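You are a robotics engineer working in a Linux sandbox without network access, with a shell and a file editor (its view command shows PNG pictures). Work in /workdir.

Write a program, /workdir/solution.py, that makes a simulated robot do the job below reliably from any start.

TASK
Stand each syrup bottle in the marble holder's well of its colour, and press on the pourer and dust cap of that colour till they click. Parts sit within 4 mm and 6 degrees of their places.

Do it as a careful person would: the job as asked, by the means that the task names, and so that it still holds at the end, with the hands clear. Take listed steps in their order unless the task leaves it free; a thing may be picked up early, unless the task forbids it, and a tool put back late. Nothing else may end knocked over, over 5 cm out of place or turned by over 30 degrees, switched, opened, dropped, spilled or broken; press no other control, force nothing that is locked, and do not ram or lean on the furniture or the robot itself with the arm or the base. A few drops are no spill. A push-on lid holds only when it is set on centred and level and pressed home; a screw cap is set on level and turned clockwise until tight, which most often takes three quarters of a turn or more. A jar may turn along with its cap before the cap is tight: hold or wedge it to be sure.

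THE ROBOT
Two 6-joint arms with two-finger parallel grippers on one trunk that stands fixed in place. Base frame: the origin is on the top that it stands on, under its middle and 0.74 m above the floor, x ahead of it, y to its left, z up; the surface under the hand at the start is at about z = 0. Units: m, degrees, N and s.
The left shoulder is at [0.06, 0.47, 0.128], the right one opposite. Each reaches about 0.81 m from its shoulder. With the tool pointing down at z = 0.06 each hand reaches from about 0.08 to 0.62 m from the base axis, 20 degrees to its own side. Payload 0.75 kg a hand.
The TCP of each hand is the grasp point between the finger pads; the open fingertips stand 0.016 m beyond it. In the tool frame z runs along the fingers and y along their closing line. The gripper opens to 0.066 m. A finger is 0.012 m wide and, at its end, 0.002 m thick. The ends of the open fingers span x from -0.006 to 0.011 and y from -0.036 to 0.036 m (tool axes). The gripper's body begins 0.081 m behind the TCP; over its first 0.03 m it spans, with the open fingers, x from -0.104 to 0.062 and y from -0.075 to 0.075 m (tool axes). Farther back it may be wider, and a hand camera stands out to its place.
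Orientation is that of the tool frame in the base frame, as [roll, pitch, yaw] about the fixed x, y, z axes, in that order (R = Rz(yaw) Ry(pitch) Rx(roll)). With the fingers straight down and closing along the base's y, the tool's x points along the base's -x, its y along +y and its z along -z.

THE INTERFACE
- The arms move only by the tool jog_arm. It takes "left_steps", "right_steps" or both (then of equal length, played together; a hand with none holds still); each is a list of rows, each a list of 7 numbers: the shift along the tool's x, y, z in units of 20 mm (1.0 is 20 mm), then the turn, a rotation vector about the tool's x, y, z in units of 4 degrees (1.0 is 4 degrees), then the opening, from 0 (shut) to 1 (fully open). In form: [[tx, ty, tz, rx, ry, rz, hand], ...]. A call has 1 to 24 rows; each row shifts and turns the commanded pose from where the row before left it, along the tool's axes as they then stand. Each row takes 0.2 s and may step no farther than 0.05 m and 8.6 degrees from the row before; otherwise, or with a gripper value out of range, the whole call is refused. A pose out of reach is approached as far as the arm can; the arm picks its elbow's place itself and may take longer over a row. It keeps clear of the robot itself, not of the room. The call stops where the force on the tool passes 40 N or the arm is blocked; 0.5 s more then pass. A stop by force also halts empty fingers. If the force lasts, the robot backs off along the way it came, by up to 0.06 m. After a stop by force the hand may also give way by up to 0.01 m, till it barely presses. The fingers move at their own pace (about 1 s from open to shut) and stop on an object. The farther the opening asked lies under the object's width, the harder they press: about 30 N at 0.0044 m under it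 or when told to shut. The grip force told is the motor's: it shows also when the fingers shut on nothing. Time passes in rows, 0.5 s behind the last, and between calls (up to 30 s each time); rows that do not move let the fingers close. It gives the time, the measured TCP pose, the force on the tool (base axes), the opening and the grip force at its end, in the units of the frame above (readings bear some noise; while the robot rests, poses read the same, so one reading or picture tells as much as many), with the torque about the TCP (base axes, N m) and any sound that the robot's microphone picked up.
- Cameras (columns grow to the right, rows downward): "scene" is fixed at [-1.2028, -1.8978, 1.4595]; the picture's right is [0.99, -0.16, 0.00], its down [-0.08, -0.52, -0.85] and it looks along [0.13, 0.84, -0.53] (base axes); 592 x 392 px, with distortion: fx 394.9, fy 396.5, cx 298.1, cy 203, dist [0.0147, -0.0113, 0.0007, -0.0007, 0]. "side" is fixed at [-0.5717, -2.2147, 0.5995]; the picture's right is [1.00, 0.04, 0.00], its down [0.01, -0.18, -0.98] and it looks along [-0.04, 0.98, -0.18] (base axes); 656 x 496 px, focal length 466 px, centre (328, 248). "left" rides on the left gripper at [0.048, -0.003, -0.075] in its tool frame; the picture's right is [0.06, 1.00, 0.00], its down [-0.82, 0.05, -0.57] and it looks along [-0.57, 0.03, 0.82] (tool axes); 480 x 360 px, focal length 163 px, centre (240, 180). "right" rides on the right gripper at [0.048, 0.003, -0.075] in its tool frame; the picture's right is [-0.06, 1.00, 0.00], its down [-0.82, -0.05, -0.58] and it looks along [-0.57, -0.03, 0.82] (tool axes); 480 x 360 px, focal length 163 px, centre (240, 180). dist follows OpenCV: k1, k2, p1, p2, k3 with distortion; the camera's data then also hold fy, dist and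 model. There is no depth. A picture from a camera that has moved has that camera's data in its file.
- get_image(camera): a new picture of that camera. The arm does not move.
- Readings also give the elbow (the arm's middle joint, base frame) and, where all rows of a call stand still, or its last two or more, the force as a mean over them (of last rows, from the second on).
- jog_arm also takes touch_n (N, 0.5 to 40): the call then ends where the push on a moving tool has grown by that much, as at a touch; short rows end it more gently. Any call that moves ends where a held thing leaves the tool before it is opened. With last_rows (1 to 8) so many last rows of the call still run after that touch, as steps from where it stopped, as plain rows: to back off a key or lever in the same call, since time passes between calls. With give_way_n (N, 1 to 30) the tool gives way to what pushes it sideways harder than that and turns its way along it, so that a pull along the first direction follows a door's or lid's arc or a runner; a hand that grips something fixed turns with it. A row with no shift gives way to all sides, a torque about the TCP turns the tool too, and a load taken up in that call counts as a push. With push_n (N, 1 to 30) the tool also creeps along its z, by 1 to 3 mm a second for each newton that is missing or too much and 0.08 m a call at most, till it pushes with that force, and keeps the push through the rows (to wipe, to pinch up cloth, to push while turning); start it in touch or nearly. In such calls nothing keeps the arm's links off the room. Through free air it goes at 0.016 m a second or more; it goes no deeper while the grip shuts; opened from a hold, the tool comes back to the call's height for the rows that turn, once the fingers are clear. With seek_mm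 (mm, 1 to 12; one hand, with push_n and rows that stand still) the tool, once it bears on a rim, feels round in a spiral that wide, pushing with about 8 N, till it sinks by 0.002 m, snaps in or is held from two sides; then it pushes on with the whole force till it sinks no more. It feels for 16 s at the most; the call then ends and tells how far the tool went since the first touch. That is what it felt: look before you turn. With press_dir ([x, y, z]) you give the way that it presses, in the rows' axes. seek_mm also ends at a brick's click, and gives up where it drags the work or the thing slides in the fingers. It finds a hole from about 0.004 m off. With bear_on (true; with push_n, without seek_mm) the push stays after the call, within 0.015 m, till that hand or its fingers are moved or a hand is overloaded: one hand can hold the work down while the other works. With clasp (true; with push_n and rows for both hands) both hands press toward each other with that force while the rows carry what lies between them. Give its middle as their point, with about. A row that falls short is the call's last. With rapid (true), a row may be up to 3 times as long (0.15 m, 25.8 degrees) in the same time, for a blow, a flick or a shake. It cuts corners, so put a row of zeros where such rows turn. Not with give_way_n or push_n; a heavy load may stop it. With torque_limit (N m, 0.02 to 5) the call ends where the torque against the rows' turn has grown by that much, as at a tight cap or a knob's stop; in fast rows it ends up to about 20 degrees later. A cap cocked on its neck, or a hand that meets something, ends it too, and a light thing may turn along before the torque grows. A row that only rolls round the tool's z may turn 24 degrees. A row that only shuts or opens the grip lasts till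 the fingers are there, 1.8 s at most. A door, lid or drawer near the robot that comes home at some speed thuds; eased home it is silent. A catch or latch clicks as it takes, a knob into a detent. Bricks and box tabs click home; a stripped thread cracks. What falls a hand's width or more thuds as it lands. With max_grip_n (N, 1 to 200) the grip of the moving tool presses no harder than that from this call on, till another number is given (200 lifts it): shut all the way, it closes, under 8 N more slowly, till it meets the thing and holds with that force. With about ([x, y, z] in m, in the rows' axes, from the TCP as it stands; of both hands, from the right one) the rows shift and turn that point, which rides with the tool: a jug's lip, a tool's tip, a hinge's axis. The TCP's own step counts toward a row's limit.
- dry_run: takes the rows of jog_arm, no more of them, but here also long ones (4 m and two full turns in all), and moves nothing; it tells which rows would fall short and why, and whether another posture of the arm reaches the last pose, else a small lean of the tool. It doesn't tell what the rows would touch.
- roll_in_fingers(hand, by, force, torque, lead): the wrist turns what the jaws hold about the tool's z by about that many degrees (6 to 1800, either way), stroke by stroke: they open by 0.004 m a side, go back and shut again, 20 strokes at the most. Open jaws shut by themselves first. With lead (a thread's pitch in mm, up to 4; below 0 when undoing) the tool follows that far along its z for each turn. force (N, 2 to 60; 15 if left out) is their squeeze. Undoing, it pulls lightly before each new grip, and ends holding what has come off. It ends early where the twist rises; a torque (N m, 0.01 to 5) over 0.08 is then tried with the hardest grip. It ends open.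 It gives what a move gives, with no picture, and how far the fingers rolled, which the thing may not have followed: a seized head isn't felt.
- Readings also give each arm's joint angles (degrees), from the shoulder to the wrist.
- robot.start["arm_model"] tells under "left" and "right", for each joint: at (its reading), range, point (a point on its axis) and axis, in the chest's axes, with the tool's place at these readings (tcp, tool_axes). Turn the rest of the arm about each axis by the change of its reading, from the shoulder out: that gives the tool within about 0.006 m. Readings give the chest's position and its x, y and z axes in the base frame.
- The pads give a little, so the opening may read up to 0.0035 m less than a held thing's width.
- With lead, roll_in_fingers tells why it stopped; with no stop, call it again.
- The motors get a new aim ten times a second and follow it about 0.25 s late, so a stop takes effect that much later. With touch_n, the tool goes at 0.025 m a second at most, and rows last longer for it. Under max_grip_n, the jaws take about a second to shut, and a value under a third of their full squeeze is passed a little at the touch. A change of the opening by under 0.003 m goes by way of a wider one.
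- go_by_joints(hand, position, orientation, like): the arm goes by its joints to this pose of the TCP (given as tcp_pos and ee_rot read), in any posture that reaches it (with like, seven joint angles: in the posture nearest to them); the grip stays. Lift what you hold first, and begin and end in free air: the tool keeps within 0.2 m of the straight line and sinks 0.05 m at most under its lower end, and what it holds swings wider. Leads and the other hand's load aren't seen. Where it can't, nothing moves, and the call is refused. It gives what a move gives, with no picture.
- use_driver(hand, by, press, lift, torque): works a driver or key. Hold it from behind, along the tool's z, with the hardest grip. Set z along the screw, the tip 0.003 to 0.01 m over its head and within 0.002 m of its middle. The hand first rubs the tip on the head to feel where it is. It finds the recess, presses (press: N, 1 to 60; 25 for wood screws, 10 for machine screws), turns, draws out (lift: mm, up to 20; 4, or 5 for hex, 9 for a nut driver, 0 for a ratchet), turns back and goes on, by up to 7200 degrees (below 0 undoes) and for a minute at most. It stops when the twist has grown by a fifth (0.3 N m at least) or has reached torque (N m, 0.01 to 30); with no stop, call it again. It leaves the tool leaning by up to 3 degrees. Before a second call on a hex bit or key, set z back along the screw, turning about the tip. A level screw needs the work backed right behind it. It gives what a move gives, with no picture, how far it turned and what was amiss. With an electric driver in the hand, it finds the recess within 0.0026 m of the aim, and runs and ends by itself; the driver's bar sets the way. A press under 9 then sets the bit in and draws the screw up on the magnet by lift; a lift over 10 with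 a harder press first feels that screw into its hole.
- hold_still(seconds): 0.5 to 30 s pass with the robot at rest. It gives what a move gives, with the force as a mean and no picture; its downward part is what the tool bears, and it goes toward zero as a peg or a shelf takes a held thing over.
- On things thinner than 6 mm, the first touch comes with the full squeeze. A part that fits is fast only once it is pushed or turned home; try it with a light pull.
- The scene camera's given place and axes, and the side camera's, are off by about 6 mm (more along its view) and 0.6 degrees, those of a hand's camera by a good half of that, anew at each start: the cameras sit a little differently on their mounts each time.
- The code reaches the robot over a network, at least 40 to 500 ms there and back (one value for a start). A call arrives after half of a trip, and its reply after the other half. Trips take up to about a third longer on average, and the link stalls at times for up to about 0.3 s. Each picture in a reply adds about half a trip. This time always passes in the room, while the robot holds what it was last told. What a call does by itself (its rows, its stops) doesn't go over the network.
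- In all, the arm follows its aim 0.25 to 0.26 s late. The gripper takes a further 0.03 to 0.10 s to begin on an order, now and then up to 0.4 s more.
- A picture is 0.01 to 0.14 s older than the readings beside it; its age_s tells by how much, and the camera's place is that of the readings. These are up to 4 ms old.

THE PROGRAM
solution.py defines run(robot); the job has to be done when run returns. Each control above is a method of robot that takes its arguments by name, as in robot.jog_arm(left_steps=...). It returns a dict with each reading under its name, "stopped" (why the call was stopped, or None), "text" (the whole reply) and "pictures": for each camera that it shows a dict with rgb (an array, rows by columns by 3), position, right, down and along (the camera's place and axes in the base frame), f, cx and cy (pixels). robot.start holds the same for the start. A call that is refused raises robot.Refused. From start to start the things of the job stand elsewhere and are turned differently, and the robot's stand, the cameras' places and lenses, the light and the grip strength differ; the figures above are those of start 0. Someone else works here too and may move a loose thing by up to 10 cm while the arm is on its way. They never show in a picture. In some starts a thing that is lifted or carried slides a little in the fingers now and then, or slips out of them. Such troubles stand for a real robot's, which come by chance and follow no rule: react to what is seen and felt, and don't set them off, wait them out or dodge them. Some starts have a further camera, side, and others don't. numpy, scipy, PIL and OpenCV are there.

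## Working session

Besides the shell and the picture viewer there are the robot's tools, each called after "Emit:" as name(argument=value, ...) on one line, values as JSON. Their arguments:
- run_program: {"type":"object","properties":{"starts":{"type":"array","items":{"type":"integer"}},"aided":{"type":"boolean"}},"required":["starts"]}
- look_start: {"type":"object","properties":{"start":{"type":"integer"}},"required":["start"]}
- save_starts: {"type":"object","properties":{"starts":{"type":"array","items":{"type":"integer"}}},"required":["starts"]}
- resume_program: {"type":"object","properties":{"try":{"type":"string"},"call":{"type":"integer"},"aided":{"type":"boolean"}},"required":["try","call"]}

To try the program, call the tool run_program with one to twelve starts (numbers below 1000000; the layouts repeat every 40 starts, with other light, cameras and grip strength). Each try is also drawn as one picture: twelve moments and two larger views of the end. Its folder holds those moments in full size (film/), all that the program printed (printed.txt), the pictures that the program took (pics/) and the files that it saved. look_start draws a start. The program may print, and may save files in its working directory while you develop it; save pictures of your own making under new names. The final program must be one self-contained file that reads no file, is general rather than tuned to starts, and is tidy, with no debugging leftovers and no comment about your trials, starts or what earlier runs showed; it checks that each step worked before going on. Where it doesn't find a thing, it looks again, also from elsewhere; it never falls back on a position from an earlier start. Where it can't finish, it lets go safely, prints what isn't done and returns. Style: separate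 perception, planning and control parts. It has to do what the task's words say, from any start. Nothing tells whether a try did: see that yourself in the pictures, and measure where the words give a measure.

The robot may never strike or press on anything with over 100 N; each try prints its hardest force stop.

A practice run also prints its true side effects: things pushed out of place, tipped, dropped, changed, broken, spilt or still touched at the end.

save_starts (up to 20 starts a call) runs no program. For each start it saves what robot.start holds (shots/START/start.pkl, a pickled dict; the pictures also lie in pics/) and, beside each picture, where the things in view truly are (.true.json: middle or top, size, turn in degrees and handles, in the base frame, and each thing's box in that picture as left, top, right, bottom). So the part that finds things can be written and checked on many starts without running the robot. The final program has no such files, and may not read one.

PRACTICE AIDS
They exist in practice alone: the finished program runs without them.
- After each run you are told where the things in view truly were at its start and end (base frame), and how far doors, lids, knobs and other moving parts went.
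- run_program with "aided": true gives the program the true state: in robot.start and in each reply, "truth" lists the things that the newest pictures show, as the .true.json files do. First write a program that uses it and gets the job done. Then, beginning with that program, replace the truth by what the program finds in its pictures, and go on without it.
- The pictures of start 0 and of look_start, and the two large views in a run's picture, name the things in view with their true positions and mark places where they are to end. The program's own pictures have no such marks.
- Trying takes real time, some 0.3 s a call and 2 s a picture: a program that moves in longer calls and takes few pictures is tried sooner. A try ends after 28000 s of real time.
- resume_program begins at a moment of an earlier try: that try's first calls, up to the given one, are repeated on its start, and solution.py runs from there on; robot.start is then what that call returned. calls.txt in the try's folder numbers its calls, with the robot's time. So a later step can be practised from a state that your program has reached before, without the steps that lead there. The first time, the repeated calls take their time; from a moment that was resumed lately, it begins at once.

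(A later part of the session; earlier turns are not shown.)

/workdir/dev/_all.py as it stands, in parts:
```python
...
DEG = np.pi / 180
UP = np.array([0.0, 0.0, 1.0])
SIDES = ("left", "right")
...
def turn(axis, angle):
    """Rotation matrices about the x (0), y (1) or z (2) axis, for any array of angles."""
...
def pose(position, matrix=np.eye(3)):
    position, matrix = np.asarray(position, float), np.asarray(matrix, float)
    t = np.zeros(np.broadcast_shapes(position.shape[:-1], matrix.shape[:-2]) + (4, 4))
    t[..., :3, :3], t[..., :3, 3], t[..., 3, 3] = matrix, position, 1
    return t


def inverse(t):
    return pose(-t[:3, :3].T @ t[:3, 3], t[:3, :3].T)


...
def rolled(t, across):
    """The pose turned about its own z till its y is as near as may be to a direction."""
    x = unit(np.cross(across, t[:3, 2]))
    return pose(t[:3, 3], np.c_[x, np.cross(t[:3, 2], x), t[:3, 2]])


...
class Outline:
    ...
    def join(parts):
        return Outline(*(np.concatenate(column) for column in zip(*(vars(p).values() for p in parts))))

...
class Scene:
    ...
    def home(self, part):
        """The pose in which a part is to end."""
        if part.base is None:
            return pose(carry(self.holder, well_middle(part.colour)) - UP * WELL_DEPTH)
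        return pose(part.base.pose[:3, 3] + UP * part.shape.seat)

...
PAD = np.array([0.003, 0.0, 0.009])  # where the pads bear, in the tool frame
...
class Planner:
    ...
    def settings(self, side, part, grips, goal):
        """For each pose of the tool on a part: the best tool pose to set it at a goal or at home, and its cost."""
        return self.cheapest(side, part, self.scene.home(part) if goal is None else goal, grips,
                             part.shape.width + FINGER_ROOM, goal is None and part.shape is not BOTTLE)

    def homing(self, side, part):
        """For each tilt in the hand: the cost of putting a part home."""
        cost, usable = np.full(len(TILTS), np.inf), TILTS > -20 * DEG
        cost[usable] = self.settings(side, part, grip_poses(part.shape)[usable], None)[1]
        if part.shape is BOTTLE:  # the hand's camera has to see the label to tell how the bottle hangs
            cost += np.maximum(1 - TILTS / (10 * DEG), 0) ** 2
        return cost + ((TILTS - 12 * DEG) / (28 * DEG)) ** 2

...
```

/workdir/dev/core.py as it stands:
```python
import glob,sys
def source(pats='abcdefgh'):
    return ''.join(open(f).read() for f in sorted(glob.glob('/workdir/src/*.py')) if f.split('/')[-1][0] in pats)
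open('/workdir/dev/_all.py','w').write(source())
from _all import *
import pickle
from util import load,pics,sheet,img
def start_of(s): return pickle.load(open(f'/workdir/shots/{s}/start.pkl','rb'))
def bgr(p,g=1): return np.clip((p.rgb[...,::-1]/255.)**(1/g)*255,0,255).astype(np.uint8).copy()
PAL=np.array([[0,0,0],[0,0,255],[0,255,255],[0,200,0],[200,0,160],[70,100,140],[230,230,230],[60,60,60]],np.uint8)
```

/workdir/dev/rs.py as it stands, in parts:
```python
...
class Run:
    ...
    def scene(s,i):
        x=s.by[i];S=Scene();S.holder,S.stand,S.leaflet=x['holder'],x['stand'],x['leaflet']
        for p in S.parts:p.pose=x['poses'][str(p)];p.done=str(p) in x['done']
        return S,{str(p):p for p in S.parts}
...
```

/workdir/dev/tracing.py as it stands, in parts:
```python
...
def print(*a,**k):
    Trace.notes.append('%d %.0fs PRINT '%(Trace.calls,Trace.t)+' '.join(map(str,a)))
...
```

```bash
cd /workdir && cat src/c_parts.py src/a_geometry.py; cat dev/mk.sh dev/pl.py dev/rs.py dev/ev.sh
```

```text
# ---- the parts, whose outlines depend on where they are seen from ----

def contour(profile, eye, edge, spacing):
    """The outline of a convex solid of revolution as it is seen from `eye`."""
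    height, radius = np.asarray(profile, float).T
    out, bearing = np.hypot(eye[0], eye[1]) + 1e-9, np.arctan2(eye[1], eye[0])
    faces = np.vstack([[0, -1], unit(np.c_[np.diff(height), -np.diff(radius)]), [0, 1]])
    parts = []
    for i, (z, r) in enumerate(zip(height, radius)):
        rim = Outline.circle(UP * z, r, max(12, int(2 * np.pi * r / spacing)), edge)
        facing = [n[0] * (rim.outward @ eye - r) + n[1] * (eye[2] - z) > 0 for n in faces[i:i + 2]]
        sharp = unit(faces[i] + faces[i + 1])
        rim.outward = sharp[0] * rim.outward + sharp[1] * UP
        parts.append(rim.where(facing[0] != facing[1]))
        n = faces[i + 1]
        cosine = (r - n[1] / n[0] * (eye[2] - z)) / out if n[0] > 1e-6 else 2
        for angle in bearing + np.array([-1, 1]) * np.arccos(cosine) if abs(cosine) < 1 else ():
            ray = np.array([np.cos(angle), np.sin(angle), 0])
            start, end = r * ray + UP * z, radius[i + 1] * ray + UP * height[i + 1]
            count = max(1, int(norm(np.cross(end - start, unit(eye - start))) / spacing))
            parts.append(Outline.line(start, end, n[0] * ray + n[1] * UP, count, edge))
    return Outline.join(parts)


def in_line_with(points, profile, eye, margin=0.0008):
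    """Which points are seen in front of or behind a convex solid of revolution."""
    solid = rings(profile)
    view = along_axis(solid.mean(axis=0) - eye)
    distance = norm(solid.mean(axis=0) - eye)
    solid, points = ((p[:, :2] / p[:, 2:] * distance) for p in ((solid - eye) @ view, (points - eye) @ view))
    hull = cv2.convexHull(solid.astype(np.float32))[:, 0]
    inward = unit(np.roll(hull, -1, axis=0) - hull) @ np.array([[0, 1], [-1, 0]])
    return (points @ inward.T - (hull * inward).sum(axis=1)).min(axis=1) > -margin


def bottle_outline(colour, eye):
    """The sides and the border lines of the label, and the mouth, which shows dark from above."""
    low, high = BAND
    label = contour(((low, BAND_RADIUS), (high, BAND_RADIUS)), eye, Edge(TINT[colour], 3), 0.002)
    parts = [label.where(abs(label.tangent[:, 2]) > 0.9)]
    grazing = max(0.08, 1.5 * norm(eye - BOTTLE.heart) - 0.13)  # from afar, a slanting border blurs away
    for height, way in ((low, -1), (high, 1)):
        rim = Outline.circle(UP * height, BAND_RADIUS, 64, Edge(TINT[colour], 4))
        parts.append(rim.where((rim.outward * unit(eye - rim.points)).sum(axis=1) > grazing))
        parts[-1].outward[:] = way * UP
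    if unit(eye - UP * BOTTLE.height)[2] > 0.4:
        parts += [Outline.circle(UP * BOTTLE.height, NECK[-1][1], 40, Edge(-BRIGHTNESS, 5)),
                  Outline.circle(UP * BOTTLE.height, BORE, 30, Edge(BRIGHTNESS, 6))]
    return Outline.join(parts)


def pourer_outline(colour, eye):
    plastic, parts = Edge(HUE[colour], 3, TINTED), []
    for solid, edge, spacing, others in ((COLLAR, plastic, 0.001, (BOSS, SPOUT)), (BOSS, plastic, 0.001, (COLLAR, SPOUT)),
                                         (CORK, Edge(-BRIGHTNESS, 4), 0.002, (COLLAR,))):
        line = contour(solid, eye, edge, spacing)
        parts.append(line.where(~np.any([in_line_with(line.points, other, eye) for other in others], axis=0)))
    spout = contour(SPOUT, eye, Edge(BRIGHTNESS, 5, PLAIN), 0.001)
    return Outline.join(parts + [spout.where(spout.points[:, 2] > SPOUT[0][0] + 0.002)])


def outline_of(part):
    """The function that gives a part's outline as seen from a point in its frame."""
    if part.shape is BOTTLE:
        return lambda eye: bottle_outline(part.colour, eye)
    if part.shape is POURER:
        return lambda eye: pourer_outline(part.colour, eye)
    return lambda eye: contour(part.shape.solids[0], eye, Edge(HUE[part.colour], 3, TINTED), 0.001)


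def sight_held(picture, part, grip, spread, start=None, reaches=(3, 2, 1.5)):
    """The fit of a part in the fingers, in the tool frame."""
    view = (picture, picture.rig.mount(picture.side), picture.fingers())
    return fit_outline([view], outline_of(part), grip, spread, reaches, start)


def pivots(shape, grip):
    """The nudges that turn a held part by one radian about the tool's axes through the pads."""
    return np.hstack([np.cross(np.eye(3), -shape.hold * grip[:3, 2]), np.eye(3)])


def sight_gripped(picture, part, grip):
    """The pose in the tool frame of a part that the fingers have shut on but not lifted."""
    up = picture.tool[2, :3]
    shifts = np.array([0.0015 * np.cross(up, [0, 1, 0]), 0.0004 * up, [0, 0.0005, 0]])
    ways = np.vstack([np.pad(shifts, ((0, 0), (0, 3))), 1 * DEG * pivots(part.shape, grip)])
    fit = sight_held(picture, part, grip, ways.T @ ways, reaches=(4, 3, 2, 1.5))
    return fit.pose if fit.quality > 0.4 else grip


def follow_held(picture, part, grip):
    """The part's pose in the tool frame now that it may have slid or swung from `grip`; None if unseen."""
    shape, hold = part.shape, carry(grip, UP * part.shape.hold)
    down = unit(-picture.tool[2, :3] * [1, 0, 1])

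    def fitted(at, slide, twist, reaches):
        roll, swing, _ = pivots(shape, at)
        ways = np.array([np.r_[slide * down, 0, 0, 0], twist * swing, 1 * DEG * roll])
        play = np.diag(np.r_[[0.1 * slide] * 3, [0.1 * DEG] * 3] ** 2)
        return sight_held(picture, part, at, ways.T @ ways + play, reaches=reaches)

    near = fitted(grip, 0.003, 2 * DEG, (3, 2, 1.5))
    if near.quality < 0.65:
        hanging = np.arctan2(np.cross(grip[:3, 2], -down)[1], grip[:3, 2] @ -down)
        twists = np.r_[np.array([-16, -8, 8, 16]) * DEG, np.linspace(0, hanging, 1 + int(abs(hanging) / (8 * DEG)))]
        starts = [pose(hold + slide * down, turn(1, twist)) @ shifted(grip, -hold)
                  for slide in np.arange(-0.003, 0.013, 0.003) for twist in twists]
        far = max((fitted(start, 0.003, 5 * DEG, (4, 2.5, 1.5)) for start in starts),
                  key=lambda fit: fit.matched - 0.5 * fit.expected)
        if far.quality > max(0.6, near.quality + 0.15) and far.matched > near.matched:
            return far.pose
    if near.quality < 0.4:
        return None
    return grip if shape is not BOTTLE and norm((near.pose - grip)[:3, 3]) < 0.0008 else near.pose


def likeness(picture, camera, hidden, part, at, play=0.004):
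    """How well a patch of the part's colour fills its silhouette, and how much this view counts."""
    relative = inverse(camera) @ at
    heart = carry(relative, part.shape.heart)
    if heart[2] < 0.03 or (abs(picture.pixels(heart) - picture.centre) > picture.centre).any():
        return 0.0, 0.0
    solids = part.shape.tinted + ((CORK,) if part.shape is POURER else ())
    clouds = [picture.pixels(carry(relative, rings(solid, 12))) for solid in solids]
    low, high = np.vstack(clouds).min(axis=0), np.vstack(clouds).max(axis=0)
    if (high - low).max() > 400:
        return 0.0, 0.0
    shift, rim = int(np.ceil(play * picture.focal / heart[2])), 2 + int(0.2 * (high - low).min())
    origin = np.floor(low) - rim
    width, height = (high - origin).astype(int) + rim + 2
    model = np.zeros((height, width), np.uint8)
    for value, cloud in reversed(list(enumerate(clouds))):
        cv2.fillConvexPoly(model, cv2.convexHull(np.round((cloud - origin) * 16).astype(np.int32)),
                           1 if value < len(part.shape.tinted) else 2, shift=4)
    grid = np.dstack(np.meshgrid(np.arange(-shift, width + shift), np.arange(-shift, height + shift))) + origin
    known, classes = picture.sample(hidden, grid, outside=1) == 0, picture.sample(picture.classes, grid)

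    def overlap(found, drawn):
        return cv2.matchTemplate((found & known).astype(np.float32), drawn.astype(np.float32), cv2.TM_CCORR)

    coloured, body = classes == CLASS[part.colour], model == 1
    shared, visible = overlap(coloured, body), overlap(known, body)
    around = cv2.dilate(body.astype(np.uint8), np.ones((2 * rim + 1,) * 2)) > 0
    score = shared / np.maximum(visible + overlap(coloured, around) - shared, 0.4 * body.sum() + 1)
    if part.shape is POURER:
        cork = overlap(known, model == 2)
        score *= 1 - 0.4 * (cork - overlap(classes == CLASS["dark"], model == 2)) / (cork + 0.15 * body.sum() + 1)
    share = visible[shift, shift] / max(body.sum(), 1)
    sharpness = min(1.0, 2 * part.shape.radius * picture.focal / norm(heart) / 12)
    return float(score.max()), float(np.clip(2 * share - 0.8, 0, 1)) * sharpness
"""Stand four syrup bottles in their wells, then press on their pourers and dust caps.

The file has five parts: geometry, perception, planning, control and the job itself.
Lengths are in metres, angles in radians, and poses are 4 x 4 matrices.
"""
import itertools
from dataclasses import dataclass, replace
from functools import cached_property

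import cv2
import numpy as np
from scipy.ndimage import gaussian_filter1d
from scipy.spatial import cKDTree
from scipy.spatial.transform import Rotation

# ======================================================================================
# GEOMETRY: frames, the arms' kinematics and the shapes of the things
# ======================================================================================

DEG = np.pi / 180
UP = np.array([0.0, 0.0, 1.0])
SIDES = ("left", "right")
COLOURS = ("red", "yellow", "green", "purple")
FULL_OPENING = 0.066


def other_side(side):
    return SIDES[1 - SIDES.index(side)]


def unit(v):
    v = np.asarray(v, float)
    return v / np.maximum(np.linalg.norm(v, axis=-1, keepdims=True), 1e-12)


def norm(v):
    return np.linalg.norm(v, axis=-1)


def wrap(angle):
    return (angle + np.pi) % (2 * np.pi) - np.pi


def turn(axis, angle):
    """Rotation matrices about the x (0), y (1) or z (2) axis, for any array of angles."""
    angle = np.asarray(angle, float)
    i, j = (axis + 1) % 3, (axis + 2) % 3
    r = np.zeros(angle.shape + (3, 3))
    r[..., axis, axis] = 1
    r[..., i, i] = r[..., j, j] = np.cos(angle)
    r[..., j, i] = np.sin(angle)
    r[..., i, j] = -np.sin(angle)
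    return r


def rotation(vector):
    return cv2.Rodrigues(np.asarray(vector, float))[0]


def rotation_vector(matrix):
    return Rotation.from_matrix(matrix).as_rotvec()


def pose(position, matrix=np.eye(3)):
    position, matrix = np.asarray(position, float), np.asarray(matrix, float)
    t = np.zeros(np.broadcast_shapes(position.shape[:-1], matrix.shape[:-2]) + (4, 4))
    t[..., :3, :3], t[..., :3, 3], t[..., 3, 3] = matrix, position, 1
    return t


def inverse(t):
    return pose(-t[:3, :3].T @ t[:3, 3], t[:3, :3].T)


def carry(t, points):
    """Points given in the frame t, expressed in the frame that t is given in."""
    return np.asarray(points) @ np.swapaxes(t[..., :3, :3], -1, -2) + t[..., None, :3, 3].reshape(
        t.shape[:-2] + (1,) * (np.ndim(points) - 1) + (3,))


def shifted(t, shift):
    return pose(t[..., :3, 3] + shift, t[..., :3, :3])


def nudged(t, step):
    """The pose moved by a six-vector: a shift, then a turn about its own origin."""
    return pose(t[:3, 3] + step[:3], rotation(step[3:6]) @ t[:3, :3])


def difference(t, origin):
    """The six-vector that nudges `origin` to `t`."""
    return np.r_[t[:3, 3] - origin[:3, 3], rotation_vector(t[:3, :3] @ origin[:3, :3].T)]


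def square_up(matrix):
    u, _, vt = np.linalg.svd(matrix)
    return u @ vt


def along_axis(axis):
    """A rotation whose z is the given axis."""
    axis = unit(axis)
    swing = np.cross(UP, axis)
    return rotation(unit(swing) * np.arctan2(norm(swing), axis[2]))


def lean(t):
    """The angle of a pose's z from the vertical."""
    return np.arccos(np.clip(t[2, 2], -1, 1))


def lies(t):
    return lean(t) > 45 * DEG


def level_axis(heading):
    """Rotations whose y and z are level, with z at a heading."""
    return turn(2, heading) @ turn(1, np.pi / 2)


def rolled(t, across):
    """The pose turned about its own z till its y is as near as may be to a direction."""
    x = unit(np.cross(across, t[:3, 2]))
    return pose(t[:3, 3], np.c_[x, np.cross(t[:3, 2], x), t[:3, 2]])


class Kinematics:
    """One arm: waist, shoulder, elbow, forearm roll, wrist pitch and wrist roll."""

    def __init__(self, model, chest):
        point = np.array(model["point"])[[1, 3, 5]] + chest
        tcp = np.array(model["tcp"]) + chest
        self.shoulder = point[0]
        self.upper, self.fore, self.hand = norm(np.diff(np.vstack([point, tcp]), axis=0))
        upper = point[1] - point[0]
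        heading = np.cross(model["axis"][1], UP)
        self.crank = np.arctan2(upper @ heading, upper[2]) - model["at"][1] * DEG
        self.limits = np.array(model["range"])[[0, 1, 3, 4, 5, 6]] * DEG

    def links(self, q):
        """The elbow, the wrist, the forearm's rotation and the tool's pose."""
        waist = turn(2, q[..., 0])
        upper = waist @ turn(1, q[..., 1] + self.crank)
        fore = waist @ turn(1, q[..., 1] + q[..., 2])
        tool = fore @ turn(2, q[..., 3]) @ turn(1, q[..., 4]) @ turn(2, q[..., 5])
        elbow = self.shoulder + self.upper * upper[..., 2]
        wrist = elbow + self.fore * fore[..., 2]
        return elbow, wrist, fore, pose(wrist + self.hand * tool[..., 2], tool)

    def tool(self, q):
        return self.links(np.asarray(q))[3]

    def jacobian(self, q):
        here = self.tool(q)
        return np.array([difference(t, here) for t in self.tool(q + 1e-5 * np.eye(6))]).T / 1e-5

    def joints(self, t):
        """Joint angles for tool poses, with the elbow up; NaN where the arm is too short."""
        x, y, z = np.moveaxis(t[..., :3, 3] - self.hand * t[..., :3, 2] - self.shoulder, -1, 0)
        out = np.hypot(x, y)
        cosine = (out ** 2 + z ** 2 - self.upper ** 2 - self.fore ** 2) / (2 * self.upper * self.fore)
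        bend = np.arccos(np.where(abs(cosine) < 1, cosine, np.nan))
        raised = np.arctan2(out, z) - np.arctan2(self.fore * np.sin(bend),
                                                 self.upper + self.fore * np.cos(bend))
        waist = np.arctan2(y, x)
        m = np.swapaxes(turn(2, waist) @ turn(1, raised + bend), -1, -2) @ t[..., :3, :3]
        return np.stack([waist, raised - self.crank, bend + self.crank,
                         np.arctan2(m[..., 1, 2], m[..., 0, 2]), np.arccos(np.clip(m[..., 2, 2], -1, 1)),
                         np.arctan2(m[..., 2, 1], -m[..., 2, 0])], axis=-1)

    def slack(self, q):
        """How far joint angles are from a limit or a singular posture; negative when past it."""
        low = np.maximum(self.limits[:, 0] + 3 * DEG, np.array([-180, -180, 30, -160, 14, -180]) * DEG)
        high = np.minimum(self.limits[:, 1] - 3 * DEG, np.array([180, 180, 160, 160, 180, 180]) * DEG)
        out = self.upper * np.sin(q[..., 1] + self.crank) + self.fore * np.sin(q[..., 1] + q[..., 2])
        slack = np.minimum(np.minimum(q - low, high - q).min(axis=-1), (out - 0.11) / self.fore)
        return np.nan_to_num(slack, nan=-1.0)


HOLDER_SIZE = np.array([0.320, 0.100, 0.042])
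WELL_PITCH, WELL_OFFSET, WELL_RADIUS, WELL_DEPTH = 0.076, 0.011, 0.0253, 0.028
LABEL_OFFSET, LABEL_SIZE = -0.034, (0.0645, 0.0206)
STAND_SIZE, HOLE_DEPTH = np.array([0.235, 0.120, 0.026]), 0.0185
LEAFLET_SIZE, LEAFLET_SETBACK = np.array([0.420, 0.193, 0.265]), 0.135


def well_middle(colour):
    return np.array([(COLOURS.index(colour) - 1.5) * WELL_PITCH, WELL_OFFSET, HOLDER_SIZE[2]])


def label_middle(colour):
    return well_middle(colour) + [0, LABEL_OFFSET - WELL_OFFSET, 0]


def corners(size):
    """The corners of a box that stands on z = 0."""
    return np.array(list(itertools.product((-0.5, 0.5), (-0.5, 0.5), (0, 1)))) * size


def rings(profile, count=16):
    """Points round a profile of (height, radius) pairs."""
    height, radius = np.asarray(profile, float).T
    angle = np.arange(count) * 2 * np.pi / count
    return np.stack([np.outer(radius, np.cos(angle)), np.outer(radius, np.sin(angle)),
                     np.outer(height, np.ones(count))], axis=-1).reshape(-1, 3)


@dataclass(frozen=True)
class Shape:
    """A solid of revolution that stands on z = 0, as convex profiles of (height, radius) pairs."""
    name: str
    solids: tuple
    tinted: tuple      # the profiles that bear the part's colour
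    hold: float        # the height at which it is gripped
    width: float       # the opening that the gripper then reads
    weight: float      # in newtons
    seat: float        # the height of its foot, when home, over the foot of the thing that takes it
    travel: float      # how far it slides in on its way home

    @property
    def height(self):
        return self.solids[-1][-1][0]

    @property
    def radius(self):
        return max(r for solid in self.solids for _, r in solid)

    @property
    def heart(self):
        """The middle of the coloured piece."""
        return UP * (self.tinted[0][0][0] + self.tinted[0][-1][0]) / 2

    @property
    def whole(self):
        return CAP if self is SUNK_CAP else self

    def about(self, heart, attitude):
        """The pose that has this attitude and its heart at a point."""
        return pose(heart - attitude @ self.heart, attitude)

    def at_rest(self, at):
        """The pose, quite upright or quite level, that is nearest to a given one."""
        return self.about(carry(at, self.heart), level_axis(np.arctan2(at[1, 2], at[0, 2])) if lies(at) else np.eye(3))


CORK = ((0.0, 0.006), (0.0157, 0.0075))
COLLAR = ((0.0157, 0.0131), (0.028, 0.0131), (0.031, 0.0083))
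BOSS = ((0.031, 0.0068), (0.040, 0.0068))
SPOUT = ((0.040, 0.0037), (0.062, 0.0027))
THIMBLE = ((0.0, 0.0077), (0.0245, 0.0077), (0.027, 0.0053))
BODY = ((0.0, 0.024), (0.085, 0.024), (0.104, 0.012))
NECK = ((0.104, 0.012), (0.125, 0.012))
SYRUP = ((0.008, 0.021), (0.036, 0.024), (0.076, 0.024), (0.083, 0.022))
BORE, BAND, BAND_RADIUS = 0.009, (0.039, 0.073), 0.0246

BOTTLE = Shape("bottle", (BODY, NECK), (SYRUP,), 0.115, 0.0245, 1.7, HOLDER_SIZE[2] - WELL_DEPTH, WELL_DEPTH)
POURER = Shape("pourer", (CORK, COLLAR, BOSS, SPOUT), (COLLAR, BOSS), 0.0232, 0.0253, 0.1, 0.109, 0.016)
CAP = Shape("dust cap", (THIMBLE,), (THIMBLE,), 0.016, 0.0139, 0.0, 0.040, 0.022)
SHAPES = (BOTTLE, POURER, CAP)

# What stands out of a cap that has dropped into one of the stand's holes.
STUB = tuple((max(height - HOLE_DEPTH, 0.0), radius) for height, radius in THIMBLE)
SUNK_CAP = replace(CAP, solids=(STUB,), tinted=(STUB,), hold=0.008, seat=CAP.seat + HOLE_DEPTH)


@dataclass(eq=False)
class Part:
    shape: Shape
    colour: str
    base: "Part" = None      # the part that it goes on
    pose: np.ndarray = None  # None while it is in a hand or not found
    done: bool = False
    last: np.ndarray = None  # the spot over which it was last known to be
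    attempts: int = 0
    searches: int = 0

    def __str__(self):
        return f"{self.colour} {self.shape.name}"
#!/bin/bash
cd /workdir; cat src/*.py > solution.py; [ "$1" = final ] || { cat dev/tracing.py >> solution.py; [ -n "$1" ] && echo "INJECT+=$1" >> solution.py; }; python -c "import solution"; rm -rf __pycache__
from core import *
from rs import tname
import time,sys,os
from layouts import truth
A=pickle.load(open('/workdir/dev/truths.pkl','rb')) if os.path.exists('/workdir/dev/truths.pkl') else {};os.chdir('/workdir')
class Tab:
    def bare(s,m):
        x,y=np.meshgrid(np.arange(-.1,.6,.005),np.arange(-.5,.5,.005),indexing='ij');return np.dstack([x,y,0*x]).reshape(-1,3)
def scene_of(s,h):
    T=A[s] if s in A else truth(s);S=Scene();S.table=Tab()
    at=lambda n:pose(np.r_[T[n]['centre'][:2],0],turn(2,T[n]['yaw']*DEG)) if n in T else None
    S.holder,S.stand,S.leaflet=at('marble bottle holder'),at('pourer stand'),at('syrup leaflet')
    for p in S.parts:
        t=T.get(tname(p))
        if t:
            R=np.eye(3) if t['tilt']<45 else level_axis(h*DEG);p.pose=pose(t['centre']-R@UP*p.shape.height/2,R)
    return S
for s,hd in eval(sys.argv[1]):
    S=scene_of(s,hd);rig=Rig(start_of(s));Q={};PL=Planner(S,rig);park=PL.rest;Q.update(park);o=[];t0=time.time()
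    for sh in SHAPES:
        todo=[p for p in S.parts if p.shape is sh]
        while todo:
            for p in todo:
                if p.pose is None or (len(sys.argv)>2 and not lies(p.pose) and not p.attempts):p.pose=S.home(p);p.done=True
            todo=[p for p in todo if not p.done]
            ok=[m for m in map(PL.plan,todo) if m]
            if not ok:
                for p in todo:o.append('FAIL '+str(p));p.pose=S.home(p)
                break
            m=min(ok,key=lambda m:m.cost);p=m.part;p.attempts+=1;h=m.side;oth=other_side(h);Q[oth]=park[oth];fl=''
            def go(q,held=None,w=.05):
                global fl
                R=PL.reach(h,w,held);r=R.route(Q[h],q)
                if r is None:
                    r=R.detour(Q[h],q);fl+='D' if r else '!'
                Q[h]=q;return r
            go(rig.joints(h,lookout(m.grasp)));g=inverse(m.grasp)@p.pose;ly=lies(p.pose);p.pose=None
            Q[h]=rig.joints(h,shifted(m.grasp,.025*UP))
            T,c=PL.settings(h,p,inverse(rolled(g,[0,1,0]))[None],m.goal);r=go(rig.joints(h,lookout(T[0])),(sh,g),sh.width)
            if not np.isfinite(c[0]):fl+='X'
            p.done=m.goal is None;p.pose=S.home(p) if p.done else m.goal;Q[h]=rig.joints(h,shifted(T[0],.055*UP))
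            o.append('%s%s%d:%.0f%s%s'%(h[0].upper(),'_' if ly else '',round(np.arccos(min(1,-T[0,2,2]))/DEG),m.cost,'' if p.done else '>_' if lies(p.pose) else '>',fl))
            if len(o)>25:break
        o.append('|')
    print(s,hd,'%.0fs'%(time.time()-t0),*o,flush=True)
from lg import *
NAME=dict(red='blood orange',yellow='lemon',green='mint',purple='blackcurrant')
def tname(p):return NAME[p.colour]+' syrup bottle' if p.shape is BOTTLE else str(p)
def mm(v,d=1):return '('+','.join('%.*f'%(d,x*1000) for x in np.ravel(v))+')'
def dg(v,d=1):return '('+','.join('%.*f'%(d,x/DEG) for x in np.ravel(v))+')'
class Run:
    def __init__(s,name):
        s.name=name;s.L=getlog(name);s.S=pickle.load(open(f'/workdir/runs/{name}/snaps.pkl','rb'));s.rig=Rig(Replay(s.L).start);s.rig.errors=s.S[-1]['errors'];s.off=s.S[-1]['off']
        s.by={x['i']:x for x in s.S};s.T=[];T={}
        for n,k,r in s.L:
            T=dict(T);T.update({t['name']:t for t in r.get('truth',[])});s.T.append(T)
    def scene(s,i):
        x=s.by[i];S=Scene();S.holder,S.stand,S.leaflet=x['holder'],x['stand'],x['leaflet']
        for p in S.parts:p.pose=x['poses'][str(p)];p.done=str(p) in x['done']
        return S,{str(p):p for p in S.parts}
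    def pic(s,i):
        x=s.by[i];v=s.L[i][2]['pictures'][x['side']];p=s.rig.picture(x['side'],dict(v,rgb=rgb_of(v)),x['opening'])
        if x['part']:p.held=(s.scene(i)[1][x['part']].shape,x['grip'])
        return p
    def true(s,i,part):
        t=s.T[i].get(tname(part));return (None,None) if t is None else (np.array(t['centre'])+s.off,t['tilt'])
    def fresh(s,i,part): return any(t['name']==tname(part) for t in s.L[i][2].get('truth',[]))
    def episodes(s):
        out=[]
        for x in s.S:
            if x['by']=='take':out.append([x])
            elif x['by']=='watch':out[-1].append(x)
        return out
def runs(pat): return [Run(d.split('/')[-2]) for d in sorted(glob.glob(f'/workdir/runs/{pat}/snaps.pkl'))]
#!/bin/bash
cd /workdir; for d in runs/$1_*; do n=$(grep -h "PRINT\|INJECT\|TRUTH\|FIND\|HOME\|STOPP\|thud\|Traceback" $d/notes.txt | grep -v "All parts"| sed -E 's/ [0-9]+s / /; s/PRINT //; s/Trying another way: //; s/; the commanded pose is now the measured one//; s/; lining it up again//' | cut -c1-${2:-130}); [ -n "$n" ] && echo "# $d" && echo "$n"; done
```

```bash
cd /workdir && ls runs | tail -24; dev/ev.sh 018 110 | head -70; cat dev/tracing.py
```

```text
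016_start28
016_start5
017_start48
017_start49
017_start55
017_start57
017_start58
017_start61
017_start62
017_start63
017_start64
017_start65
017_start66
017_start67
018_start58
018_start70
018_start72
018_start73
018_start74
018_start75
018_start76
018_start77
018_start78
018_start79
# runs/018_start58
79 the yellow bottle has left the fingers.
80 STOPPED stopped in row 1 (left hand): the held thing left the tool
80 While drawing back, the left arm stopped in row 1 (left hand): the held thing left the tool.
89 FIND 3 yb:e(-1,-0,-2)
169 the left arm has no clear way.
170 the left arm has no clear way.
214 FIND 14
258 the left arm has no clear way.
# runs/018_start70
386 TRUTH moved yellow dust cap [0.292, -0.292, 0.04] [0.309, -0.374, 0.04] 0
387 the yellow dust cap is not as it was last seen.
# runs/018_start73
297 the yellow pourer cannot be set there as it is held.
298 the yellow pourer cannot be set there as it is held.
345 FIND 14
360 the yellow pourer cannot be set there as it is held.
361 the yellow pourer cannot be set there as it is held.
407 FIND 14
420 the yellow pourer cannot be set there as it is held.
421 the yellow pourer cannot be set there as it is held.
465 FIND 14
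479 the yellow pourer cannot be set there as it is held.
480 the yellow pourer cannot be set there as it is held.
523 FIND 14
538 the yellow pourer cannot be set there as it is held.
539 the yellow pourer cannot be set there as it is held.
584 FIND 14
601 the yellow pourer cannot be set there as it is held.
602 the yellow pourer cannot be set there as it is held.
651 FIND 14
665 the yellow pourer cannot be set there as it is held.
666 the yellow pourer cannot be set there as it is held.
714 FIND 14
727 the yellow pourer cannot be set there as it is held.
728 the yellow pourer cannot be set there as it is held.
773 FIND 14
787 the yellow pourer cannot be set there as it is held.
788 the yellow pourer cannot be set there as it is held.
834 FIND 14
851 the yellow pourer cannot be set there as it is held.
852 the yellow pourer cannot be set there as it is held.
897 FIND 14
920 The purple dust cap did not go in.
1071 FIND 14
1107 FIND 14
1144 FIND 14
1145 Not done: yellow pourer, yellow dust cap.
# runs/018_start74
79 STOPPED stopped in row 2 (left hand): the held thing left the tool
79 the left arm stopped in row 2 (left hand): the held thing left the tool.
87 FIND 3 rb:e(0,-2,0)
# runs/018_start76
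355 HOME? yellow dust cap 1 False
367 TRUTH moved green dust cap [0.216, -0.234, 0.04] [0.253, -0.287, 0.04] 0
368 the green dust cap is not as it was last seen.
# runs/018_start77
275 The purple pourer did not go in.
440 HOME? purple dust cap 1 False
# runs/018_start79
112 the yellow bottle has left the fingers.
113 STOPPED stopped in row 1 (left hand): the held thing left the tool
113 While drawing back, the left arm stopped in row 1 (left hand): the held thing left the tool.
122 FIND 3 yb:e(-1,2,-1)
165 the yellow bottle has left the fingers.
166 STOPPED stopped in row 1 (left hand): the held thing left the tool
166 While drawing back, the left arm stopped in row 1 (left hand): the held thing left the tool.
175 FIND 3 yb:e(-0,1,-2)
468 TRUTH moved red dust cap [0.328, -0.28, 0.04] [0.342, -0.222, 0.04] 0
470 the red dust cap is not as it was last seen.


# ---------------- dev tracing (not part of the final program) ----------------
import sys,pickle,time,traceback,copy
NAME=dict(red='blood orange',yellow='lemon',green='mint',purple='blackcurrant')
def tname(p):return NAME[p.colour]+' syrup bottle' if p.shape is BOTTLE else str(p)
class Trace:
    log=[];snaps=[];truth={};job=None;calls=0;notes=[];t=0;verbose=False;cpu=0
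def note(*a):
    s='%d %.0fs '%(Trace.calls,Trace.t)+' '.join(str(x) for x in a);Trace.notes.append(s)
    if Trace.verbose:print(s)
def mm(v,d=1):return '('+','.join('%.*f'%(d,x*1000) for x in np.ravel(v))+')'
def dg(v,d=1):return '('+','.join('%.*f'%(d,x/DEG) for x in np.ravel(v))+')'
class Tap:
    def __init__(s,robot):
        s.r=robot;s.start=robot.start;s.Refused=robot.Refused;s.keep('start',{},robot.start)
    def keep(s,name,kw,r):
        d=dict(r)
        if d.get('pictures'):d['pictures']={k:dict(v,rgb=cv2.imencode('.png',v['rgb'])[1].tobytes()) for k,v in d['pictures'].items() if k in SIDES}
        Trace.log.append((name,kw,d));Trace.t=r.get('t',Trace.t)
        for t in r.get('truth',[]):
            o=Trace.truth.get(t['name']);j=Trace.job
            if o and j and norm(np.array(o['centre'])-t['centre'])>.006 and not any(a.part and tname(a.part)==t['name'] for a in j.arms.values()):
                note('TRUTH moved',t['name'],o['centre'],t['centre'],t['tilt'])
            Trace.truth[t['name']]=t
        if r.get('heard'):note('heard',r['heard'])
        if r.get('stopped'):note('STOPPED',r['stopped'])
    def __getattr__(s,name):
        def call(**kw):
            try:r=getattr(s.r,name)(**kw)
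            except s.Refused as e:
                Trace.log.append((name,kw,{'refused':str(e)}));note('REFUSED',name,e);raise
            Trace.calls+=1;s.keep(name,kw,r);return r
        return call
def off():
    h=Trace.truth.get('marble bottle holder');j=Trace.job
    return np.r_[j.rig.holder[:2,3]-h['centre'][:2],0] if h and j.rig.holders else np.zeros(3)
def err(part,at):
    t=Trace.truth.get(tname(part))
    return '' if t is None or at is None else 'e'+mm(carry(at,UP*part.shape.height/2)-off()-t['centre'],0)
def rel(part):
    a=Trace.truth.get(tname(part))
    if not a:return ''
    if part.base is None:
        h=Trace.truth['marble bottle holder'];b=carry(pose(np.r_[h['centre'][:2],0],turn(2,h['yaw']*DEG)),well_middle(part.colour)-UP*WELL_DEPTH)
    else:b=np.array(Trace.truth[tname(part.base)]['centre'])+UP*(part.shape.seat-part.base.shape.height/2)
    return 'TRUE'+mm(np.array(a['centre'])-UP*part.shape.height/2-b,0)+' tilt %s'%a['tilt']
def spy(owner,name,after=None,before=None):
    f=getattr(owner,name) if owner else globals()[name]
    def g(*a,**k):
        b=before(*a,**k) if before else None
        r=f(*a,**k)
        if after:after(r,b,*a,**k)
        return r
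    setattr(owner,name,g) if owner else globals().__setitem__(name,g)
def fq(f):return 'None' if f is None else 'q%.2f/%d'%(f.quality,f.expected)
def gs(part,g):return 'hold'+mm(carry(g,UP*part.shape.hold))+' ax'+dg([np.arctan2(g[0,2],-g[2,2]),np.arcsin(g[1,2])])
_print=print
def print(*a,**k):
    Trace.notes.append('%d %.0fs PRINT '%(Trace.calls,Trace.t)+' '.join(map(str,a)))
def pe(p):return '%s%s:%s%s'%(p.colour[0],p.shape.name[0],'NONE' if p.pose is None else err(p,p.pose),('L' if p.pose is not None and lies(p.pose) else '')+'S'*(p.shape is SUNK_CAP))
spy(Job,'get_bearings',lambda r,b,j:note('bearings',len(j.rig.sightings),'off',mm(off()),*map(pe,j.scene.parts)))
spy(Scene,'find',lambda r,b,s,parts,P:len(parts)<12 and note('FIND',len(P),*map(pe,parts)))
spy(Scene,'shows_home',lambda r,b,s,part,P,**k:r!=part.done and note('HOME?',part,len(P),r))
spy(Job,'learn_holder',lambda r,b,j,P,**k:note('holder from',len(j.rig.sightings)-b,'of',len(P),mm(off())),lambda j,P,**k:len(j.rig.sightings))
spy(Job,'take',before=lambda j,arm,m:note('== take',m.part,arm.side,'at',mm(m.grasp[:3,3],0),'slope %.0f cost %.0f'%(np.arccos(-m.grasp[2,2])/DEG,m.cost),'L'*int(lies(m.part.pose))))
spy(Job,'carry_to',lambda r,b,j,arm,goal:note('carried','final' if goal is None else 'relay'+'L'*int(lies(goal)),mm(r[:3,3],0),'slope %.0f'%(np.arccos(-r[2,2])/DEG),'q',dg(j.rig.joints(arm.side,r),0)))
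spy(Scene,'recognise',lambda r,b,s,part,p:note(' recognise',part,None if r is None else err(part,r)+' lean %.0f'%(lean(r)/DEG)))
spy(Scene,'measure',lambda r,b,s,part,P,guess,*a,**k:(len(a)>1 and sys._getframe(2).f_code.co_name in('approach','sight_home')) and note(' measure',part,len(P),fq(r),'d'+mm((r.pose-guess)[:3,3]),err(part,r.pose)))
spy(Scene,'measure_holder',lambda r,b,s,P:note(' holder',len(P),fq(r),'d'+mm((r.pose-s.holder)[:3,3]),dg(difference(r.pose,s.holder)[3:])))
spy(None,'sight_gripped',lambda r,b,p,part,g:note(' gripped',gs(part,g),'->',gs(part,r),'w %.1f'%(p.opening*1000),err(part,p.tool@r)))
spy(None,'follow_held',lambda r,b,p,part,g:note(' held',r is not None and gs(part,r),fq(r is not None and sight_held(p,part,r,[1e-5]*6,reaches=(1.5,)) or None),'w %.1f'%(p.opening*1000),err(part,None if r is None else p.tool@r)))
spy(Arm,'settle',lambda r,b,a,t,*x:note(' settled in',Trace.calls-b,mm((a.tool-t)[:3,3])),lambda *a:Trace.calls)
spy(Arm,'lower',lambda r,b,a,t,f:note(' lowered in',Trace.calls-b,mm((a.tool-t)[:3,3]),rel(a.part) if a.part else ''),lambda *a:Trace.calls)
spy(Arm,'bear',lambda r,b,a,t,f:note(' bear',f,mm((a.tool-t)[:3,3]),rel(a.part) if a.part else ''))
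spy(Job,'insert',before=lambda j,a,t:note(' over',rel(a.part)))
spy(Job,'release',lambda r,b,j,a,at:note(' released',rel(b) if b.done else err(b,at)+tt(b)),lambda j,a,at:a.part)
def tt(part):
    t=Trace.truth.get(tname(part));return 'T%s'%t['tilt'] if t else ''
spy(Job,'watch',lambda r,b,j,a:Trace.notes.append(Trace.notes.pop()+' lean %.0f '%(lean(r[0].tool@a.grip)/DEG)+tt(a.part)))
def state(r,b,a):
    j=Trace.job;f=sys._getframe(2)
    Trace.snaps.append(dict(i=len(Trace.log)-1,side=a.side,opening=a.width,part=a.part and str(a.part),grip=a.grip,by=f.f_code.co_name,by2=f.f_back.f_code.co_name,
        about=str(f.f_locals.get('part')),poses={str(p):p.pose for p in j.scene.parts},done=[str(p) for p in j.scene.parts if p.done],errors={h:j.rig.errors[h].copy() for h in SIDES},holder=j.scene.holder,stand=j.scene.stand,leaflet=j.scene.leaflet,off=off()))
spy(Arm,'look',state)
spy(Job,'__init__',lambda r,b,j,robot:setattr(Trace,'job',j))
INJECT=[]
def drop(a):
    a.opening=a.width+.006;a.send([a.aim]);a.opening=0;a.send([a.aim]);note('INJECTED drop')
def inject(where):
    def f(j,arm,*a):
        key=(where,arm.part.shape.name)
        if key in INJECT:
            INJECT.remove(key)
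            if where=='carry_to':j.rig.holders[-1]+=[.03,.05,.05];j.scene.place_holder(j.rig.holder);note('INJECTED holder')
            else:drop(arm)
    return f
for w in('insert','carry_to','put_home'):spy(Job,w,before=inject(w))
_run=run
def run(robot):
    t0=time.process_time()
    try:_run(Tap(robot))
    except Exception:_print(traceback.format_exc()[-700:]);Trace.notes.append(traceback.format_exc())
    finally:
        pickle.dump(Trace.log,open('log.pkl','wb'));pickle.dump(Trace.snaps,open('snaps.pkl','wb'));open('notes.txt','w').write('\n'.join(Trace.notes)+'\n')
        P=[n for n in Trace.notes if 'PRINT' in n];_print(len(P)-1,'remarks;',P[-1].split('PRINT ')[1] if P else '','calls',Trace.calls,'t %.0f cpu %.0f'%(Trace.t,time.process_time()-t0))
```

```bash
cd /workdir && grep -n "== take\|carried\|PRINT\|gripped" runs/018_start73/notes.txt | sed -n 18,44p | cut -c1-170; echo; grep -n "== take\|carried\|PRINT" runs/018_start58/notes.txt | sed -n 1,30p | cut -c1-170
```

```text
104:239 438s carried final (330,-33,156) slope 10 q (58,26,68,0,75,-15)
114:250 454s == take green pourer left at (436,-3,33) slope 18 cost 2 
120:263 482s  gripped hold(2.3,-0.0,8.5) ax(-18.1,0.1) -> hold(3.4,-0.1,8.1) ax(-18.2,0.1) w 25.7 e(0,-0,0)
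122:267 489s carried final (326,42,155) slope 18 q (-58,18,82,0,62,19)
133:279 507s == take yellow pourer right at (448,-265,33) slope 34 cost 7 
139:295 538s  gripped hold(3.2,-0.0,8.3) ax(-34.0,-0.0) -> hold(3.9,0.5,8.0) ax(-33.2,0.3) w 25.5 e(-2,-1,1)
141:297 540s PRINT Trying another way: the yellow pourer cannot be set there as it is held.
142:298 543s PRINT Trying another way: the yellow pourer cannot be set there as it is held.
143:300 547s carried relay (440,-341,32) slope 31 q (11,9,126,41,25,-73)
152:345 615s == take yellow pourer right at (441,-341,32) slope 34 cost 7 
158:358 640s  gripped hold(1.5,-0.0,7.5) ax(-33.8,0.4) -> hold(1.5,0.6,7.7) ax(-33.5,0.5) w 25.3 e(-2,-1,1)
160:360 643s PRINT Trying another way: the yellow pourer cannot be set there as it is held.
161:361 645s PRINT Trying another way: the yellow pourer cannot be set there as it is held.
162:363 650s carried relay (449,-402,31) slope 30 q (1,10,125,42,31,-84)
171:407 716s == take yellow pourer right at (446,-401,32) slope 34 cost 7 
177:418 736s  gripped hold(3.0,0.0,9.5) ax(-34.0,-0.3) -> hold(3.3,0.7,9.2) ax(-33.7,-0.4) w 25.3 e(-2,-1,1)
179:420 738s PRINT Trying another way: the yellow pourer cannot be set there as it is held.
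180:421 741s PRINT Trying another way: the yellow pourer cannot be set there as it is held.
181:423 745s carried relay (439,-347,33) slope 31 q (10,9,127,42,25,-76)
190:465 806s == take yellow pourer right at (440,-345,32) slope 34 cost 7 
196:477 828s  gripped hold(1.9,-0.0,6.6) ax(-33.9,0.7) -> hold(2.2,0.8,6.7) ax(-33.4,1.6) w 25.5 e(-2,-1,1)
198:479 831s PRINT Trying another way: the yellow pourer cannot be set there as it is held.
199:480 833s PRINT Trying another way: the yellow pourer cannot be set there as it is held.
200:482 838s carried relay (449,-412,30) slope 31 q (1,8,128,43,25,-74)
209:523 897s == take yellow pourer right at (449,-412,32) slope 34 cost 7 
218:536 921s  gripped hold(4.5,-0.0,7.6) ax(-34.1,0.0) -> hold(4.9,0.5,7.6) ax(-33.8,1.4) w 25.7 e(-3,-2,1)
220:538 923s PRINT Trying another way: the yellow pourer cannot be set there as it is held.

5:64 132s == take yellow bottle left at (219,249,123) slope 10 cost 1 
12:79 181s PRINT Trying another way: the yellow bottle has left the fingers.
14:80 182s PRINT While drawing back, the left arm stopped in row 1 (left hand): the held thing left the tool; the commanded pose is now the measured one.
16:89 205s == take yellow bottle left at (218,247,123) slope 10 cost 1 
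24:106 241s carried final (297,56,137) slope 10 q (-60,18,83,-2,67,9)
34:119 262s == take green bottle left at (315,331,123) slope 18 cost 1 
42:136 294s carried final (297,-18,139) slope 18 q (-64,26,72,-1,62,5)
58:157 334s == take purple bottle left at (392,131,125) slope 26 cost 2 
66:169 354s PRINT Trying another way: the left arm has no clear way.
67:170 364s PRINT Trying another way: the left arm has no clear way.
68:172 375s carried relay (379,246,123) slope 25 q (-36,-5,120,1,38,-4)
77:214 442s == take red bottle left at (388,-64,125) slope 34 cost 3 
85:231 480s carried final (293,135,139) slope 33 q (-54,-6,121,-7,30,7)
95:245 503s == take purple bottle left at (379,246,124) slope 34 cost 5 
103:258 523s PRINT Trying another way: the left arm has no clear way.
104:262 540s carried final (299,-94,139) slope 33 q (-76,40,52,29,65,-62)
117:280 574s == take purple pourer right at (441,-269,33) slope 10 cost 1 
125:295 606s carried final (300,-95,154) slope 11 q (57,11,91,-1,66,6)
136:308 628s == take red pourer left at (183,5,31) slope 0 cost 1 
144:326 665s carried final (295,133,155) slope 1 q (-56,11,90,1,77,0)
154:339 688s == take green pourer right at (152,-298,31) slope 10 cost 1 
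165:361 731s carried final (298,-18,156) slope 10 q (62,25,71,0,74,-14)
175:372 748s == take yellow pourer left at (65,-122,32) slope 18 cost 2 
186:392 792s carried final (296,57,154) slope 16 q (-60,14,88,-2,60,9)
197:405 814s == take purple dust cap right at (345,-402,50) slope 0 cost 1 
205:422 847s carried final (302,-93,188) slope 2 q (57,19,72,-1,89,18)
215:438 876s == take green dust cap right at (284,-332,52) slope 18 cost 1 
223:454 907s carried final (298,-20,186) slope 18 q (61,19,75,2,68,-15)
234:470 935s == take yellow dust cap right at (286,-297,52) slope 26 cost 2 
242:484 962s carried final (295,55,187) slope 26 q (65,28,63,2,63,-11)
```

```bash
cd /workdir/dev && cat > t73.py <<'E'
from rs import *
R=Run('018_start73')
i=[x['i'] for x in R.S if x['by']=='watch' and x['part']=='yellow pourer'][0]
S,P=R.scene(i);PL=Planner(S,R.rig);p=P['yellow pourer']
print(S.home(p)[:3,3],R.by[i]['grip'])
import core
for side in SIDES:
    t=np.arange(0,62,1.)*DEG;m=turn(1,np.pi-t);g=pose(UP*p.shape.hold-m@PAD,m)
    T,c=PL.settings(side,p,g,None)
    print(side,' '.join('%d:%.1f'%(a/DEG,b) for a,b in zip(t,c)))
    print(np.round(PL.homing(side,p),1))
    g=inverse(rolled(R.by[i]['grip'],[0,1,0]))[None];print(g.round(4),PL.settings(side,p,g,None)[1])
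E
OMP_NUM_THREADS=1 python t73.py
```

```text
[0.32 0.12 0.12] [[-0.42 -0.72 -0.55  0.02]
 [-0.87  0.5   0.    0.  ]
 [ 0.27  0.48 -0.84  0.03]
 [ 0.    0.    0.    1.  ]]
left 0:0.3 1:0.3 2:0.3 3:0.3 4:0.3 5:0.3 6:0.3 7:0.3 8:0.3 9:0.3 10:0.4 11:0.4 12:0.4 13:0.4 14:0.4 14:0.4 16:0.4 17:0.5 18:0.5 19:0.5 20:0.5 21:0.5 22:0.6 23:0.7 24:0.9 25:1.1 26:1.4 27:1.4 28:1.5 29:1.4 29:1.7 31:2.1 32:2.6 33:2.7 34:2.8 35:3.0 36:3.1 37:3.3 38:3.5 39:3.6 40:3.7 41:3.8 42:3.9 43:4.0 44:4.2 45:4.3 46:4.4 47:4.4 48:4.5 49:4.7 50:4.9 51:5.0 52:5.1 53:5.2 54:5.3 55:5.5 56:5.6 57:5.7 58:5.8 59:5.9 59:6.0 60:inf
[inf inf inf inf inf inf inf inf 1.  0.5 0.4 0.5 1.6 3.4 5.1 6.7 8.5 inf inf inf inf inf]
[[[-0.84  0.    0.55 -0.  ]
  [ 0.    1.    0.   -0.  ]
  [-0.55  0.   -0.84  0.03]
  [ 0.    0.    0.    1.  ]]] [2.72]
right 0:inf 1:inf 2:inf 3:inf 4:inf 5:inf 6:inf 7:inf 8:inf 9:inf 10:inf 11:inf 12:inf 13:inf 14:inf 14:inf 16:inf 17:inf 18:inf 19:inf 20:inf 21:inf 22:inf 23:inf 24:inf 25:inf 26:inf 27:inf 28:inf 29:inf 29:inf 31:inf 32:inf 33:5.1 34:4.9 35:4.9 36:4.9 37:5.1 38:5.3 39:5.5 40:5.7 41:5.7 42:5.6 43:5.5 44:5.4 45:5.3 46:5.2 47:5.8 48:6.2 49:6.2 50:6.3 51:6.5 52:6.6 53:6.7 54:6.8 55:6.9 56:7.1 57:7.2 58:7.3 59:7.4 59:7.5 60:inf
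[ inf  inf  inf  inf  inf  inf  inf  inf  inf  inf  inf  inf  inf  5.5  6.8  8.2 10.   inf  inf  inf  inf  inf]
[[[-0.84  0.    0.55 -0.  ]
  [ 0.    1.    0.   -0.  ]
  [-0.55  0.   -0.84  0.03]
  [ 0.    0.    0.    1.  ]]] [5.39]
```

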